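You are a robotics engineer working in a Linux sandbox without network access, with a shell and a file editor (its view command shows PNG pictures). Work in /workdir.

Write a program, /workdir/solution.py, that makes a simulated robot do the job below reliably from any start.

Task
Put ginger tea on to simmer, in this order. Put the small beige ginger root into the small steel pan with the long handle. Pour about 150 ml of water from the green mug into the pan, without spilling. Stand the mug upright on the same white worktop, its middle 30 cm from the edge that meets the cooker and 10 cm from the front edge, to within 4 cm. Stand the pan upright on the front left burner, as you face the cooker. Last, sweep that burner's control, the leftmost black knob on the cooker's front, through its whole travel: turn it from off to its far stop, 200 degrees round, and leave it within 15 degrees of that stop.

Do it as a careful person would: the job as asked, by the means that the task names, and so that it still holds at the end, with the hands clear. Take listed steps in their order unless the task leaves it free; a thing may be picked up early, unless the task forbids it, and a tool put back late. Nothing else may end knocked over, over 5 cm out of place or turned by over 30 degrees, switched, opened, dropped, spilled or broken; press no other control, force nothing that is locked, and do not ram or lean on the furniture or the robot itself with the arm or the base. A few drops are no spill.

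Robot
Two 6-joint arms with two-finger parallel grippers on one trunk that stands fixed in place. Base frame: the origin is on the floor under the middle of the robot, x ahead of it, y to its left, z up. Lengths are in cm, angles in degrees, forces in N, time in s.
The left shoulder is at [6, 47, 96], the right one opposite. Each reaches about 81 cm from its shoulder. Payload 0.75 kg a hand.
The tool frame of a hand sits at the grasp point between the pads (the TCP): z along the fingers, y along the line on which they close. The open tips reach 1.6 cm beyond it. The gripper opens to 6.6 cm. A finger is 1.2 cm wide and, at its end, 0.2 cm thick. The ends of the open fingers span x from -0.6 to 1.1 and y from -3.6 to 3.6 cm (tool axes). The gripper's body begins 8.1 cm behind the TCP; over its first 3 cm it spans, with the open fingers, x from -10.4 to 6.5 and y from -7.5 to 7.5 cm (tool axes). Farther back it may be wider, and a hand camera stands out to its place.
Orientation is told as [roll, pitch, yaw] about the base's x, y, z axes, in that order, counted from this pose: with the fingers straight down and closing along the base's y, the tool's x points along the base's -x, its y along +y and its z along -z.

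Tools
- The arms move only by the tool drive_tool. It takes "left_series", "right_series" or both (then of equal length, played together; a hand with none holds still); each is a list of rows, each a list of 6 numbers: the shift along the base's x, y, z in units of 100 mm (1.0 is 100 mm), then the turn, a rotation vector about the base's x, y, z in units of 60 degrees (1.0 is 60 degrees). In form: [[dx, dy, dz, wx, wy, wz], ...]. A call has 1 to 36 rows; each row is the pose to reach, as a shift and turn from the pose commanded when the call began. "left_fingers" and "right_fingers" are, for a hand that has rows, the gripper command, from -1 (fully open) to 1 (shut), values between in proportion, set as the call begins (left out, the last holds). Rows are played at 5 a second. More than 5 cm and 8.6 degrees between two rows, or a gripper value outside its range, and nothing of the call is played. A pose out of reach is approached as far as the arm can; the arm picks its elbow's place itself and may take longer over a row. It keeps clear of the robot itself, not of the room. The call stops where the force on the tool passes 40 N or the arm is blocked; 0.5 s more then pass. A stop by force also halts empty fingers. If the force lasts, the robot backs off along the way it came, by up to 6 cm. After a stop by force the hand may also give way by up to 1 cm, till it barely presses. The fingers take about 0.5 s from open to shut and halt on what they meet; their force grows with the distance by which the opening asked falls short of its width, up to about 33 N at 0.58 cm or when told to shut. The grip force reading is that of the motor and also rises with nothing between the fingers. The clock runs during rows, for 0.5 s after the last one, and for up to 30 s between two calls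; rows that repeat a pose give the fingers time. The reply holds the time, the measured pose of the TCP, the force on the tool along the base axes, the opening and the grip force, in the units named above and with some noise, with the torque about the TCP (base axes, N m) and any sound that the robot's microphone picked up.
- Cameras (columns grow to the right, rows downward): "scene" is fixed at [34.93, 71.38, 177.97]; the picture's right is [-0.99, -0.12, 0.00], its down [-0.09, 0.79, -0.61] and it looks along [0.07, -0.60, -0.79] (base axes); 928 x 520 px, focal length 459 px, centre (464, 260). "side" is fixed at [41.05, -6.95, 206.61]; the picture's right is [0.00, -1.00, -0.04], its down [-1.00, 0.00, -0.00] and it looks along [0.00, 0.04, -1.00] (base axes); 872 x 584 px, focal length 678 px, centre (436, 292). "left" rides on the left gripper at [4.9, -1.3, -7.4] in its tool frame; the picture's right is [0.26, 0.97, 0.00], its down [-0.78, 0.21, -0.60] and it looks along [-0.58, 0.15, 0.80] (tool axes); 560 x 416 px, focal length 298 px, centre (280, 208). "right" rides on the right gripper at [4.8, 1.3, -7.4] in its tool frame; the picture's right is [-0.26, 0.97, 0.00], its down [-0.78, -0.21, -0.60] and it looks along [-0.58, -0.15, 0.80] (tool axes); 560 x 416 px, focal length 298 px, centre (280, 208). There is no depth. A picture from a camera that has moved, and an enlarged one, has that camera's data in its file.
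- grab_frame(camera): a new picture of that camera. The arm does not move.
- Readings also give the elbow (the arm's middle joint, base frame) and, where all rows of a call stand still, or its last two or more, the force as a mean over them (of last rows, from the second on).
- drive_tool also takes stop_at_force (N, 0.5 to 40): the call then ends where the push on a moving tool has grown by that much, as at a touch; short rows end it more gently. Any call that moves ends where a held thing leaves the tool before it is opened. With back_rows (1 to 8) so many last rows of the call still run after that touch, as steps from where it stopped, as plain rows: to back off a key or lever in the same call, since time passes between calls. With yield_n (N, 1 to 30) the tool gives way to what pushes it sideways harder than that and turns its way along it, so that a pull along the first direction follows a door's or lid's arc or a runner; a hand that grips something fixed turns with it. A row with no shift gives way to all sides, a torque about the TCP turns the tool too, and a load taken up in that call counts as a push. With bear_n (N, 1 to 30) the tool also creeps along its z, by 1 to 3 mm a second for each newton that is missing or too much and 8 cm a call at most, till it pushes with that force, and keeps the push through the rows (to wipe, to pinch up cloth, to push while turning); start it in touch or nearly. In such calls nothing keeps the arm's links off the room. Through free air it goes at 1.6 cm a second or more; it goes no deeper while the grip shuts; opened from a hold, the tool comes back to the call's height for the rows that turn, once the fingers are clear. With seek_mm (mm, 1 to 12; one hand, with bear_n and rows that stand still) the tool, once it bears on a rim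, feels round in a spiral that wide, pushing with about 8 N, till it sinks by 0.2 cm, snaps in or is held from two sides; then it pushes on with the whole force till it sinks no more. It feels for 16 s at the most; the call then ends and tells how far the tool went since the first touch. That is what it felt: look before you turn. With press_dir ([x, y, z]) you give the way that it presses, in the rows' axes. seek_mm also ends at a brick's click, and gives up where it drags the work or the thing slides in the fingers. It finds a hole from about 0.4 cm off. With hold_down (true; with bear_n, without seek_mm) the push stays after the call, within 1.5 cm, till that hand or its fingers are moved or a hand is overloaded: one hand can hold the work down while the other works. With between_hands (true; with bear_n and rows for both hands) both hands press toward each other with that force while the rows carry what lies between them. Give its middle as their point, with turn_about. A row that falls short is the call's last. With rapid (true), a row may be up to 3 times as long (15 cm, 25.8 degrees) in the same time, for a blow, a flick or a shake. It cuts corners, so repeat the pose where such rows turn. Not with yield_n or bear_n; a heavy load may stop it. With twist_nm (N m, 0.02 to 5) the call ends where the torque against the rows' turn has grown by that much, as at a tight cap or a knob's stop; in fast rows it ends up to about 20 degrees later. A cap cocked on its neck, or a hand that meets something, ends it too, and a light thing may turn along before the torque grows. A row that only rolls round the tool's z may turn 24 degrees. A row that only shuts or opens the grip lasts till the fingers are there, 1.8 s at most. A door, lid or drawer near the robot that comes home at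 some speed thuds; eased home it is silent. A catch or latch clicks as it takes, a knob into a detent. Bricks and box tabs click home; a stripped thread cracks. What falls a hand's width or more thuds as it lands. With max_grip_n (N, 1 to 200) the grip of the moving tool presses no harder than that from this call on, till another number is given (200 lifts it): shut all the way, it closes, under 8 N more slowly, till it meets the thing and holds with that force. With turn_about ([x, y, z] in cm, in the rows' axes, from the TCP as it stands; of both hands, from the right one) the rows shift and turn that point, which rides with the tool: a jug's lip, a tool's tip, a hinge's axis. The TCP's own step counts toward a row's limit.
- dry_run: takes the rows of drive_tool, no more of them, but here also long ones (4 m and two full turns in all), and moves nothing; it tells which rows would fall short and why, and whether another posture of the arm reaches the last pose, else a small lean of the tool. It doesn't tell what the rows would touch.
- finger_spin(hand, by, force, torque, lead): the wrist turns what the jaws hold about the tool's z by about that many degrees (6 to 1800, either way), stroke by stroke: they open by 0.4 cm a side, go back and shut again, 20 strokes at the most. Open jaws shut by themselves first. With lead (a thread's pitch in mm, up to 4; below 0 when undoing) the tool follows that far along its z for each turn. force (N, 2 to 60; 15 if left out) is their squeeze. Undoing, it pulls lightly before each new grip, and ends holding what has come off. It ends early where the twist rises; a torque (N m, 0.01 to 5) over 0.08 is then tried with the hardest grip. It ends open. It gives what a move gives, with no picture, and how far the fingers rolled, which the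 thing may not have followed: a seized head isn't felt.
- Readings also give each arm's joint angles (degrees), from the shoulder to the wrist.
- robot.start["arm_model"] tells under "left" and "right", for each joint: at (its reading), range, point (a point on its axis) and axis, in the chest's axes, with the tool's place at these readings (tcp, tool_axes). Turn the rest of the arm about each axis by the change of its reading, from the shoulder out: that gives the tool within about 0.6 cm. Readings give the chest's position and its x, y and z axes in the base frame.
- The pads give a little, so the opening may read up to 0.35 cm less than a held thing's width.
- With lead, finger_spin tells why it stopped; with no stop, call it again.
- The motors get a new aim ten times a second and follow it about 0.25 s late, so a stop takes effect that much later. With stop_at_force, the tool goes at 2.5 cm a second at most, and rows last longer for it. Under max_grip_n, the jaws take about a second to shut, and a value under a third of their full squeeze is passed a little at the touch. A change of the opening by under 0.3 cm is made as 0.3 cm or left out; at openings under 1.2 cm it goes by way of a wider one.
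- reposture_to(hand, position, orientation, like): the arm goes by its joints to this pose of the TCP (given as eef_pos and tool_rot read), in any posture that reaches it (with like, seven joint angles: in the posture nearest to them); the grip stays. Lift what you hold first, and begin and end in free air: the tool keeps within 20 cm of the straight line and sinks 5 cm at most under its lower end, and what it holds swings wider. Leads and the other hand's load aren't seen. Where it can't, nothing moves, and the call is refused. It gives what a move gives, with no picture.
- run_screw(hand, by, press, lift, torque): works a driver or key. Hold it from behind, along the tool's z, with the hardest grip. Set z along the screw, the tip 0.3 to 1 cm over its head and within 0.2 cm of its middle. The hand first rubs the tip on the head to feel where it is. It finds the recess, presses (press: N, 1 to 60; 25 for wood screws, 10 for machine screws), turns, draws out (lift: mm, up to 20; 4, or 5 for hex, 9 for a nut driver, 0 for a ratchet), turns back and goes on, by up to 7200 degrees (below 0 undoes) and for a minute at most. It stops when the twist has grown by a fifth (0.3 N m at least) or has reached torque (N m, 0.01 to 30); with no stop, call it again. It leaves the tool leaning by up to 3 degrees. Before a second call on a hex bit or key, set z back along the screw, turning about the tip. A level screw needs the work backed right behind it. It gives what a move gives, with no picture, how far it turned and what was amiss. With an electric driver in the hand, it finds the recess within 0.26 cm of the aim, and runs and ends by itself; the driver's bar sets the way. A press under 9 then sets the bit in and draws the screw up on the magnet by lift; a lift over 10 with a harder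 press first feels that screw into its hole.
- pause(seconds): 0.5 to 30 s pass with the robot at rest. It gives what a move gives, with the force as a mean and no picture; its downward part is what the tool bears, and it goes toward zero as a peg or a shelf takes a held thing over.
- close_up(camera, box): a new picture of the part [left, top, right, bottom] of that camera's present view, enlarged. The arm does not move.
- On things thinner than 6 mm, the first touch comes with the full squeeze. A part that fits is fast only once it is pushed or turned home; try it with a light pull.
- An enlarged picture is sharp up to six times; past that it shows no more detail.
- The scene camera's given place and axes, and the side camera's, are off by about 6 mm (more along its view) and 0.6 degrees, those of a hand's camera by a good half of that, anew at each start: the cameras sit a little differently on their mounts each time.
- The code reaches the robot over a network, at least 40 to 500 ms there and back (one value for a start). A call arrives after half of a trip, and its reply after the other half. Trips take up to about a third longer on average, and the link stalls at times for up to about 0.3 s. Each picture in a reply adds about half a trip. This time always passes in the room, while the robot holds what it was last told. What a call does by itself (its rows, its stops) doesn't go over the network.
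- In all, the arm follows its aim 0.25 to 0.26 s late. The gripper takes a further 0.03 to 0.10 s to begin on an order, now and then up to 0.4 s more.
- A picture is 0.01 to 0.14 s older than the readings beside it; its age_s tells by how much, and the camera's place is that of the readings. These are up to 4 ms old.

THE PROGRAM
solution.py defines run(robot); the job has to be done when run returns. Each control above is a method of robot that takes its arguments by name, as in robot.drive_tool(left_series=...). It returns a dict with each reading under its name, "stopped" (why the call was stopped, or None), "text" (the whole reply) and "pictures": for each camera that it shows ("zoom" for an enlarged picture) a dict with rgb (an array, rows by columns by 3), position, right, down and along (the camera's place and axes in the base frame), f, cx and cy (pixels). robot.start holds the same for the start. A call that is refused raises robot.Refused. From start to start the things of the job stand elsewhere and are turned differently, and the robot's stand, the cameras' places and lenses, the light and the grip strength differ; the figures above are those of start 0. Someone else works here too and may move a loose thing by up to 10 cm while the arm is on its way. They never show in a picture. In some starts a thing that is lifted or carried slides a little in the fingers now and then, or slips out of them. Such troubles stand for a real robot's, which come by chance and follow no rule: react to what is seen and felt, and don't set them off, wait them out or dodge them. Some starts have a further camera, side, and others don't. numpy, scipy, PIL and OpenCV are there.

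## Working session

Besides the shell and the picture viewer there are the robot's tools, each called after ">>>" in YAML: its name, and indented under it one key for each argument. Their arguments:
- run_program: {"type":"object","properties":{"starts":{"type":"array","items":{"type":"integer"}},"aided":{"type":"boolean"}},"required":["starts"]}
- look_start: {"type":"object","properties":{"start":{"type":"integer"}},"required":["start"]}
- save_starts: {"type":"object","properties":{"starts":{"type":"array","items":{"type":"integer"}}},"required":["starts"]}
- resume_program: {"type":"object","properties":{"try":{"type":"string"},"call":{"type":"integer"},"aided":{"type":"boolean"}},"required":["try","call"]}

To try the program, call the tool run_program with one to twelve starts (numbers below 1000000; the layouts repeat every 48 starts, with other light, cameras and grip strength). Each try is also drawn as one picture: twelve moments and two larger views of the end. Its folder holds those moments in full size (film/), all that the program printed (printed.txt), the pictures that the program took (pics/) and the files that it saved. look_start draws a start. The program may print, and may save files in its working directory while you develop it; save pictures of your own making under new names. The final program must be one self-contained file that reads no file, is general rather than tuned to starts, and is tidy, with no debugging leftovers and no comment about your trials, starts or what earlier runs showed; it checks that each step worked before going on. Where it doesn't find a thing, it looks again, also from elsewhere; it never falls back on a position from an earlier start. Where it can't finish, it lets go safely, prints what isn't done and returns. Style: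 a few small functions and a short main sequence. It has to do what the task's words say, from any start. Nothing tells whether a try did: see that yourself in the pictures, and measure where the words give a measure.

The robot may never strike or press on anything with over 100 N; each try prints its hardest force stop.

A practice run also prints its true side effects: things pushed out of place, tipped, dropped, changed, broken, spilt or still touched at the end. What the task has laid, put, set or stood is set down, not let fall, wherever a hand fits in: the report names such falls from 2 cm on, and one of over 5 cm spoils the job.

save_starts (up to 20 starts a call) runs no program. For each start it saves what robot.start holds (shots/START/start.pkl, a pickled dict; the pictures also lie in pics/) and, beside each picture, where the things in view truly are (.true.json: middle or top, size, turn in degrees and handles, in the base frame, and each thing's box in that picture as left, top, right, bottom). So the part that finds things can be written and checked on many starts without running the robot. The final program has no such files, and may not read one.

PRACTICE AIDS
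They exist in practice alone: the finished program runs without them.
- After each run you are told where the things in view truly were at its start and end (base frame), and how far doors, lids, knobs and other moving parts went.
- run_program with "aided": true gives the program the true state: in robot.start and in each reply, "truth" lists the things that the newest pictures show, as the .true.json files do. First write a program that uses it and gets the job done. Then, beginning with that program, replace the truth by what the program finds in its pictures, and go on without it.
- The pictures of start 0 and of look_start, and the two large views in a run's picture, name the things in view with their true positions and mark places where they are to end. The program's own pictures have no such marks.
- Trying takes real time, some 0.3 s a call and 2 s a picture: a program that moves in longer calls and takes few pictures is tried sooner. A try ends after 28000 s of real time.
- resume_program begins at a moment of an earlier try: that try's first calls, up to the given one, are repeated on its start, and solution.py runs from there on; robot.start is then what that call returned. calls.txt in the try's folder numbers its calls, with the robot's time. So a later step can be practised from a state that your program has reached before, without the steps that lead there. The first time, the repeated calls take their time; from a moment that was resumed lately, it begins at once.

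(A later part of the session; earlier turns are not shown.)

>>> run_program:
  starts: [7,43,23]
  aided: true

```text
start 7: the program ran to its end; ended at 347 s after 183 calls; force stops 0; side effects: none; picture: runs/031_start7/film.png
truly, at the start (base frame, cm): ginger root middle [34.1, 10.7, 92.4], turned -99.0 degrees; milk pan middle [51.9, 11.9, 96.3], turned -125.0 degrees; mug middle [38.4, 22.9, 96.1], turned 150.0 degrees; left worktop top [44.0, 33.0, 91.4], turned -90.0 degrees; front left ring top [46.5, -16.5, 94.6], turned -90.0 degrees; front left knob middle [26.8, -12.9, 85.3], turned to 0.0 degrees (shut 0.0, open 200.0); burner cap middle [46.5, -57.5, 92.7], turned -90.0 degrees; back right knob middle [26.8, -50.0, 85.3], turned to 0.0 degrees (shut 0.0, open 200.0); front right knob middle [26.8, -61.1, 85.3], turned to 0.0 degrees (shut 0.0, open 200.0); right hob grate middle [58.2, -54.6, 92.7], turned -90.0 degrees; back left knob middle [26.8, -24.0, 85.3], turned to 0.0 degrees (shut 0.0, open 200.0); burner cap middle [46.5, -16.5, 92.7], turned -90.0 degrees; pink gerbera middle [71.2, 8.6, 115.6], turned -90.0 degrees; left hob grate middle [58.2, -19.4, 92.7], turned -90.0 degrees; apple middle [65.5, 25.2, 97.5], turned -104.0 degrees; pink gerbera middle [71.4, 13.8, 115.3], turned -90.0 degrees
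truly, at the end (base frame, cm): ginger root middle [45.7, -14.8, 96.2], turned -31.0 degrees; milk pan middle [41.0, -21.9, 99.5], turned -127.0 degrees; mug middle [40.7, 29.6, 96.1], turned 154.0 degrees; left worktop top [44.0, 33.0, 91.4], turned -90.0 degrees; front left ring top [46.5, -16.5, 94.6], turned -90.0 degrees; front left knob middle [26.8, -12.9, 85.3], turned to 200.0 degrees (shut 0.0, open 200.0); back right knob middle [26.8, -50.0, 85.3], turned to 0.0 degrees (shut 0.0, open 200.0); burner cap middle [46.5, -57.5, 92.7], turned -90.0 degrees; front right knob middle [26.8, -61.1, 85.3], turned to 0.0 degrees (shut 0.0, open 200.0); right hob grate middle [58.2, -54.6, 92.7], turned -90.0 degrees; back left knob middle [26.8, -24.0, 85.3], turned to 0.0 degrees (shut 0.0, open 200.0); orange middle [64.9, 39.8, 98.0], turned -54.0 degrees; burner cap middle [46.5, -16.5, 92.7], turned -90.0 degrees
truly, parts that move: front left knob turns from 0 (shut) to 200 (open) degrees: 0 at the start, 0 to 200 on the way, 200 at the end; back right knob turns from 0 (shut) to 200 (open) degrees: 0 at the start, 0 to 0 on the way, 0 at the end; front right knob turns from 0 (shut) to 200 (open) degrees: 0 at the start, 0 to 0 on the way, 0 at the end; back left knob turns from 0 (shut) to 200 (open) degrees: 0 at the start, 0 to 0 on the way, 0 at the end; utensil drawer slides from 0 (shut) to 400 (open) mm: 0 at the start, 0 to 0 on the way, 0 at the end; oven door turns from 0 (shut) to 88 (open) degrees: -0 at the start, -0 to -0 on the way, -0 at the end
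skew [-3.88  1.4   5.84] ('true', 63, 98.0)
edge [-1.26 -5.39  7.1 ] refit [0.58 0.07 0.18] 0.03
aimed 67.5 ('true', 68, 98.1) edge [-1.04 -5.64  7.13]
held 0.75 tilt 3.1 slid [-0.   -0.06 -0.07] [0.41 0.56 0.23] skew [-3.88  1.4   5.84] ('true', 2, 103.1)
over [0.12 0.17 1.79] [-0.8  0.2  5.1]
STOP stopped in row 8 (left hand): the force on the tool changed by as much as w
set down [ 0.21  0.01 -0.38] [-1.6 -0.2 -4.4]
inspect mug [ 40.58  29.27  91.3  156.85] 0.31 [-3.94  7.37  0.06]
water [ 40.57  29.27  91.46 156.9 ] 0.23 depth 9.23 0.09 ml -13
inspect mug [ 42.28  28.87  90.96 -22.86] 0.38 [-4.83 -2.37  3.65]
water [ 42.29  28.87  90.93 -22.87] 0.33 depth 6.75 0.09 ml 83
inspect mug [ 41.5   29.05  91.54 159.07] 0.37 [-4.55  1.41 -1.19]
water [ 41.5   29.04  91.58 158.58] 0.27 depth 7.15 0.23 ml 67
poured 156.82437827638563
burner [ 14.25 -17.25   0.2 ] [0.81] [ 1.93 -1.78  0.4 ]
inspect pan [  56.63   17.17   91.58 -125.18] 0.55 [ 1.65 -1.34 -1.35]
near t 189.1 r [ 44.58   0.05 101.49] [ 64.6   1.9 -35.1] F [-4. -4.  4.] w 6.59 0.0 q [48. 19.  0. 95. 79.  7. 10.] 
handle [ 0.67 -0.49  0.28] 0.33 [-0.49 -1.26 -2.35]
at handle [ 0.27 -0.1   0.04] [-12.3 -10.5   0.9]
grip t 197.9 r [48.64  4.09 99.52] [ 63.3   2.5 -35. ] F [-5. -4.  3.] w 2.2 33.3 q [48. 31.  0. 79. 46. 10. 43.] 
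('true', 2, 91.3)
lifted t 203.9 r [ 46.3    1.47 111.28] [ 70.7   2.9 -33.9] F [17. 16. -5.] w 2.16 33.2 q [47. 18.  0. 82. 43. 14. 48.] 
('true', 10, 100.1)
over [ 0.02 -0.14  2.02] [0.1 1.9 4.9]
further [0.18 0.06 0.37] [-0.9 -0.1 10. ]
down ('true', 1, 94.4)
inspect pan [  45.62  -16.27   95.12 -125.  ] 0.59 [ 1.78 -1.88  0.21]
off burner [-0.36  0.48  0.52]
knob [ 1.28  0.12 -0.8 ] 0.96 angle 0.0 0.92 ('true', 0.0)
knob [ 0.18 -0.33  0.2 ] 0.98 angle 0.1 0.96 ('true', 0.0)
at [-2.17  0.37  0.53] [-5.8 -2.4  0.3]
turned 60 3.78 [-2.38  0.29  0.53] [ -4.6 -13.9  -0.3]
knob [-0.03  0.07  0.03] 0.97 angle 59.2 0.79 ('true', 59.4)
at [-1.85 -0.12  0.61] [-4.2 -3.5 -1.4]
turned 60 5.94 [-2.    0.23  0.65] [ -2.1 -11.4   0.6]
knob [-0.08  0.02 -0.17] 0.96 angle 117.9 0.87 ('true', 118.4)
at [-2.11 -0.38  0.36] [-3.4 -8.7  4.8]
STOP stopped in row 3 (right hand): the held thing left the tool; the commanded 
turned 60 3.51 [-2.41  0.09  0.08] [ -0.5 -10.2  -0.3]
knob [ 0.08 -0.07  0.07] 0.98 angle 175.0 0.97 ('true', 174.9)
at [-1.74  0.01  0.6 ] [-3.5 -7.1  0.3]
turned 37 5.92 [-1.87  0.24  0.87] [ -3.9 -12.4   1.8]
knob [0.01 0.01 0.08] 0.98 angle 199.1 0.94 ('true', 200.0)
Done.

start 43: the program ran to its end; ended at 372 s after 248 calls; force stops 38, the hardest at 47 N; side effects: mug tipped; spilled 64 ml or g; mug is still touched; something was spilt; picture: runs/031_start43/film.png
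truly, at the start (base frame, cm): ginger root middle [33.3, 4.2, 92.4], turned -112.0 degrees; milk pan middle [51.9, 6.9, 96.3], turned -125.0 degrees; mug middle [38.4, 17.9, 96.1], turned 150.0 degrees; left worktop top [44.0, 28.0, 91.4], turned -90.0 degrees; front left ring top [46.5, -21.5, 94.6], turned -90.0 degrees; front left knob middle [26.8, -17.9, 85.3], turned to 0.0 degrees (shut 0.0, open 200.0); back right knob middle [26.8, -55.0, 85.3], turned to 0.0 degrees (shut 0.0, open 200.0); burner cap middle [46.5, -62.5, 92.7], turned -90.0 degrees; back left knob middle [26.8, -29.0, 85.3], turned to 0.0 degrees (shut 0.0, open 200.0); front right knob middle [26.8, -66.1, 85.3], turned to 0.0 degrees (shut 0.0, open 200.0); right hob grate middle [58.2, -59.6, 92.7], turned -90.0 degrees; burner cap middle [46.5, -21.5, 92.7], turned -90.0 degrees; left hob grate middle [58.2, -24.4, 92.7], turned -90.0 degrees; pink gerbera middle [71.2, 3.6, 115.6], turned -90.0 degrees; apple middle [65.5, 20.2, 97.5], turned -104.0 degrees; pink gerbera middle [71.4, 8.8, 115.3], turned -90.0 degrees
truly, at the end (base frame, cm): ginger root middle [55.7, 13.4, 92.9], turned -34.0 degrees; milk pan middle [51.9, 6.9, 96.3], turned -125.0 degrees; mug middle [37.5, 18.9, 98.3], turned 154.0 degrees; left worktop top [44.0, 28.0, 91.4], turned -90.0 degrees; front left ring top [46.5, -21.5, 94.6], turned -90.0 degrees; front left knob middle [26.8, -17.9, 85.3], turned to 0.0 degrees (shut 0.0, open 200.0); apple middle [65.5, 20.2, 97.5], turned -104.0 degrees; utensil drawer middle [52.4, 28.4, 77.4], slid to 0.0 (shut 0.0, open 40.0); back right knob middle [26.8, -55.0, 85.3], turned to 0.0 degrees (shut 0.0, open 200.0); burner cap middle [46.5, -62.5, 92.7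], turned -90.0 degrees; orange middle [64.9, 34.8, 98.0], turned -54.0 degrees; orange middle [68.3, 27.4, 98.3], turned -51.0 degrees; wide hand towel middle [30.3, 22.4, 69.5], its own corners [[29.3, 32.5, 60.1], [29.5, 13.6, 59.5], [30.4, 13.1, 58.4], [30.9, 31.8, 58.3]], 8% lying open; back left knob middle [26.8, -29.0, 85.3], turned to 0.0 degrees (shut 0.0, open 200.0); front right knob middle [26.8, -66.1, 85.3], turned to 0.0 degrees (shut 0.0, open 200.0); orange middle [72.4, 17.7, 97.7], turned -91.0 degrees
truly, parts that move: front left knob turns from 0 (shut) to 200 (open) degrees: 0 at the start, 0 to 0 on the way, 0 at the end; back right knob turns from 0 (shut) to 200 (open) degrees: 0 at the start, 0 to 0 on the way, 0 at the end; back left knob turns from 0 (shut) to 200 (open) degrees: 0 at the start, 0 to 0 on the way, 0 at the end; front right knob turns from 0 (shut) to 200 (open) degrees: 0 at the start, 0 to 0 on the way, 0 at the end; utensil drawer slides from 0 (shut) to 400 (open) mm: 0 at the start, 0 to 0 on the way, 0 at the end
 limit at 40 
STOP stopped in row 12 (left hand): the force on the tool passed its limit at 40
Setback: the left arm is blocked
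STOP stopped in row 2 (left hand): the force on the tool passed its limit at 40 
over [ 0.05 -0.18  4.03] [-9.7  7.  16.9]
STOP stopped in row 6 (left hand): the force on the tool passed its limit at 40 
STOP stopped in row 12 (left hand): the force on the tool passed its limit at 40
Setback: the left arm is blocked
locate [('mug', array([57.91, 18.73, 91.4 , 21.69]), 0.05), ('pan', array([  56.86,   12.87,   91.4 , -125.23]), 0.61)]
locate [('mug', array([ 34.51,  16.2 ,  91.4 , 117.  ]), 0.15)]
locate [('mug', array([ 44.12,   8.43,  91.4 , 159.77]), 0.13)]
locate [('mug', array([ 56.25,  14.73,  91.4 , 164.91]), 0.12)]
locate [('mug', array([ 41.01,  25.84,  91.4 , 153.98]), 0.16)]
Setback: the mug wasn't found
STOP stopped in row 5 (left hand): the force on the tool passed its limit at 45 
over [ 0.4  -0.3   3.89] [-5.4  5.3 38.3]
STOP stopped in row 2 (left hand): the force on the tool passed its limit at 44 
STOP stopped in row 12 (left hand): the force on the tool passed its limit at 40
Setback: the left arm is blocked
STOP stopped in row 2 (left hand): the force on the tool passed its limit at 40 
over [ 0.13 -0.08  3.94] [-9.5 10.4 13.4]
STOP stopped in row 6 (left hand): the force on the tool passed its limit at 40 
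STOP stopped in row 12 (left hand): the force on the tool passed its limit at 40
Setback: the left arm is blocked
STOP stopped in row 3 (left hand): the force on the tool passed its limit at 40 
over [ 0.16 -0.09  3.94] [-6.8  7.2 19.4]
STOP stopped in row 6 (left hand): the force on the tool passed its limit at 40 
STOP stopped in row 12 (left hand): the force on the tool passed its limit at 40
Setback: the left arm is blocked
STOP stopped in row 5 (left hand): the force on the tool passed its limit at 41 
STOP stopped in row 4 (left hand): the force on the tool passed its limit at 40 
Setback: the left arm is blocked
STOP stopped in row 5 (left hand): the force on the tool passed its limit at 40 
STOP stopped in row 5 (left hand): the force on the tool passed its limit at 40 
Setback: the left arm is blocked
STOP stopped in row 5 (left hand): the force on the tool passed its limit at 40 
STOP stopped in row 5 (left hand): the force on the tool passed its limit at 40 
Setback: the left arm is blocked
Not done: the water into the pan and the mug to its place; the pan onto the burner; the knob to its far stop

start 23: the program ran to its end; ended at 326 s after 172 calls; force stops 0; side effects: none; picture: runs/031_start23/film.png
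truly, at the start (base frame, cm): ginger root middle [33.2, 16.6, 92.4], turned -69.0 degrees; milk pan middle [51.9, 16.9, 96.3], turned -125.0 degrees; mug middle [38.4, 27.9, 96.1], turned 150.0 degrees; left worktop top [44.0, 38.0, 91.4], turned -90.0 degrees; front left ring top [46.5, -11.5, 94.6], turned -90.0 degrees; front left knob middle [26.8, -7.9, 85.3], turned to 0.0 degrees (shut 0.0, open 200.0); burner cap middle [46.5, -52.5, 92.7], turned -90.0 degrees; back right knob middle [26.8, -45.0, 85.3], turned to 0.0 degrees (shut 0.0, open 200.0); front right knob middle [26.8, -56.1, 85.3], turned to 0.0 degrees (shut 0.0, open 200.0); right hob grate middle [58.2, -49.6, 92.7], turned -90.0 degrees; back left knob middle [26.8, -19.0, 85.3], turned to 0.0 degrees (shut 0.0, open 200.0); pink gerbera middle [71.2, 13.6, 115.6], turned -90.0 degrees; apple middle [65.5, 30.2, 97.5], turned -104.0 degrees; pink gerbera middle [71.4, 18.8, 115.3], turned -90.0 degrees; orange middle [64.9, 44.8, 98.0], turned -54.0 degrees
truly, at the end (base frame, cm): ginger root middle [48.9, -11.8, 96.1], turned -21.0 degrees; milk pan middle [43.4, -18.6, 99.5], turned -128.0 degrees; mug middle [40.2, 36.9, 96.1], turned 164.0 degrees; left worktop top [44.0, 38.0, 91.4], turned -90.0 degrees; front left ring top [46.5, -11.5, 94.6], turned -90.0 degrees; front left knob middle [26.8, -7.9, 85.3], turned to 200.0 degrees (shut 0.0, open 200.0); burner cap middle [46.5, -52.5, 92.7], turned -90.0 degrees; back right knob middle [26.8, -45.0, 85.3], turned to 0.0 degrees (shut 0.0, open 200.0); front right knob middle [26.8, -56.1, 85.3], turned to 0.0 degrees (shut 0.0, open 200.0); right hob grate middle [58.2, -49.6, 92.7], turned -90.0 degrees; back left knob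 middle [26.8, -19.0, 85.3], turned to 0.0 degrees (shut 0.0, open 200.0); orange middle [64.9, 44.8, 98.0], turned -54.0 degrees
truly, parts that move: front left knob turns from 0 (shut) to 200 (open) degrees: 0 at the start, 0 to 200 on the way, 200 at the end; back right knob turns from 0 (shut) to 200 (open) degrees: 0 at the start, 0 to 0 on the way, 0 at the end; front right knob turns from 0 (shut) to 200 (open) degrees: 0 at the start, 0 to 0 on the way, 0 at the end; back left knob turns from 0 (shut) to 200 (open) degrees: 0 at the start, 0 to 0 on the way, 0 at the end; utensil drawer slides from 0 (shut) to 400 (open) mm: 0 at the start, 0 to 0 on the way, 0 at the end; oven door turns from 0 (shut) to 88 (open) degrees: -0 at the start, -0 to -0 on the way, -0 at the end
46] skew [ 2.18 -1.91 -3.07] ('true', 37, 100.3)
edge [-0.96 -2.97  8.98] refit [-0.03 -0.32 -0.43] 0.46
held 0.89 tilt 53.4 slid [0.02 0.03 0.02] [-0.14  0.49  0.33] skew [ 2.5  -2.34 -2.72] ('true', 54, 99.8)
edge [-0.45 -3.98  8.58] refit [-0.38 -0.27 -0.28] 0.41
held 0.88 tilt 66.3 slid [-0.04 -0.03  0.06] [ 0.17 -0.33 -0.17] skew [ 2.87 -3.42 -1.79] ('true', 66, 99.6)
edge [-0.7  -4.43  8.33] refit [-0.23 -0.1  -0.07] 0.33
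aimed 71.2 ('true', 71, 99.3) edge [-0.92 -4.69  7.99]
held 0.87 tilt 2.3 slid [ 0.02  0.03 -0.12] [-0.2   0.29  0.01] skew [ 2.87 -3.42 -1.79] ('true', 9, 100.0)
over [-0.22  0.09  2.19] [-0.9  0.3  4.3]
STOP stopped in row 9 (left hand): the force on the tool changed by as much as w
set down [ 0.05 -0.03 -0.16] [ 0.7 -1.  -6.3]
inspect mug [ 42.71  36.76  91.39 165.56] 0.29 [ 4.35 -2.22 -1.02]
water [ 42.64  36.74  91.59 165.46] 0.28 depth 7.35 0.25 ml 60
poured 142.3926870239575
burner [ 14.5 -18.    0.2] [0.75] [-1.19 -0.12 -1.04]
inspect pan [  56.39   22.11   91.54 -125.39] 0.57 [-0.56 -0.44 -0.75]
near t 163.2 r [ 44.18   5.09 101.37] [ 62.5   1.  -35.3] F [-11. -11.   0.] w 6.6 0.2 q [53. 26.  0. 83. 12.  9. 78.] 
handle [-0.93  0.47  0.26] 0.45 [-0.71 -0.25 -0.41]
at handle [-0.21  0.29  0.05] [-13.1 -16.9  -2.2]
grip t 171.9 r [46.27 10.47 99.58] [ 63.3   1.4 -34.9] F [-6. -6.  2.] w 2.22 32.4 q [55. 38.  0. 66.  5. 12. 86.] 
('true', 2, 91.3)
lifted t 180.1 r [ 42.63   5.09 112.02] [ 70.    1.5 -34.6] F [14. 20. -2.] w 1.89 32.5 q [54. 18.  0. 79.  6. 13. 85.] 
('true', 12, 99.7)
over [-0.06  0.05  2.03] [-2.1  1.4  5.4]
further [ 0.02 -0.03  0.06] [1.  1.4 6.8]
down ('true', 0, 94.5)
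inspect pan [  47.67  -13.47   95.21 -125.  ] 0.58 [-0.93 -0.04 -1.06]
off burner [ 1.81 -1.34  0.61]
knob [ 0.69  0.3  -0.57] 0.97 angle 0.2 0.94 ('true', 0.0)
knob [-0.1   0.17  0.03] 0.98 angle 0.0 0.92 ('true', 0.0)
at [-1.64 -0.3   0.35] [-2.6  1.4 -6.1]
turned 60 3.57 [-1.54 -0.3   0.44] [ -1.5 -18.9  -0.1]
knob [ 0.05 -0.04  0.11] 0.99 angle 59.0 0.95 ('true', 58.9)
at [-1.69 -0.21  0.39] [-5.1 -1.2 -4.1]
turned 60 3.84 [-1.51 -0.21  0.5 ] [ -1.7 -16.7   0.8]
knob [-0.    0.01  0.11] 0.98 angle 118.9 0.82 ('true', 116.9)
at [-1.51  0.27  0.65] [-5.  -5.8 -1.5]
turned 60 5.76 [-1.33 -0.09  0.7 ] [ -4.4 -21.9  -0.1]
knob [-0.1  -0.05 -0.34] 0.95 angle 176.4 0.89 ('true', 175.3)
at [-1.85 -0.62  0.27] [ -3.4 -10.5   5.3]
turned 36 3.24 [-1.83 -0.07  0.09] [-0.2 -8.6  4. ]
knob [0.08 0.03 0.11] 0.98 angle 198.9 0.89 ('true', 200.0)
Done.
```

```bash
cd /workdir && wc -l src/*.py dev/x.py && cat dev/mk.sh && ls runs | tail -20
```

```text
   78 src/a_geom.py
  252 src/b_view.py
  139 src/c_models.py
  249 src/d_arm.py
   30 src/e_find.py
   87 src/f_kitchen.py
   90 src/g_ginger.py
  145 src/h_mug.py
   88 src/i_pan.py
   61 src/k_knob.py
   40 src/z_main.py
   54 dev/x.py
 1313 total
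#!/bin/bash
# mk.sh exp.py : src/[a-y]_*.py + dev/x.py + exp ; mk.sh dev : all + aids ; no argument: the final program
cd /workdir
if [ $# -eq 0 ]; then cat src/[a-z]_*.py | grep -v '#dbg$' > solution.py
elif [ "$1" = dev ]; then cat src/[a-z]_*.py dev/x.py > solution.py
else cat src/[a-y]_*.py dev/x.py "$@" > solution.py; fi
python3 -m py_compile solution.py && echo built
019_start0
019_start6
020_start0
020_start6
021_start3
022_start0
022_start6
023_start21
023_start6
024_start6
025_start6
026_start0
027_start1
027_start21
028_start21
029_start21
030_start21
031_start23
031_start43
031_start7
```

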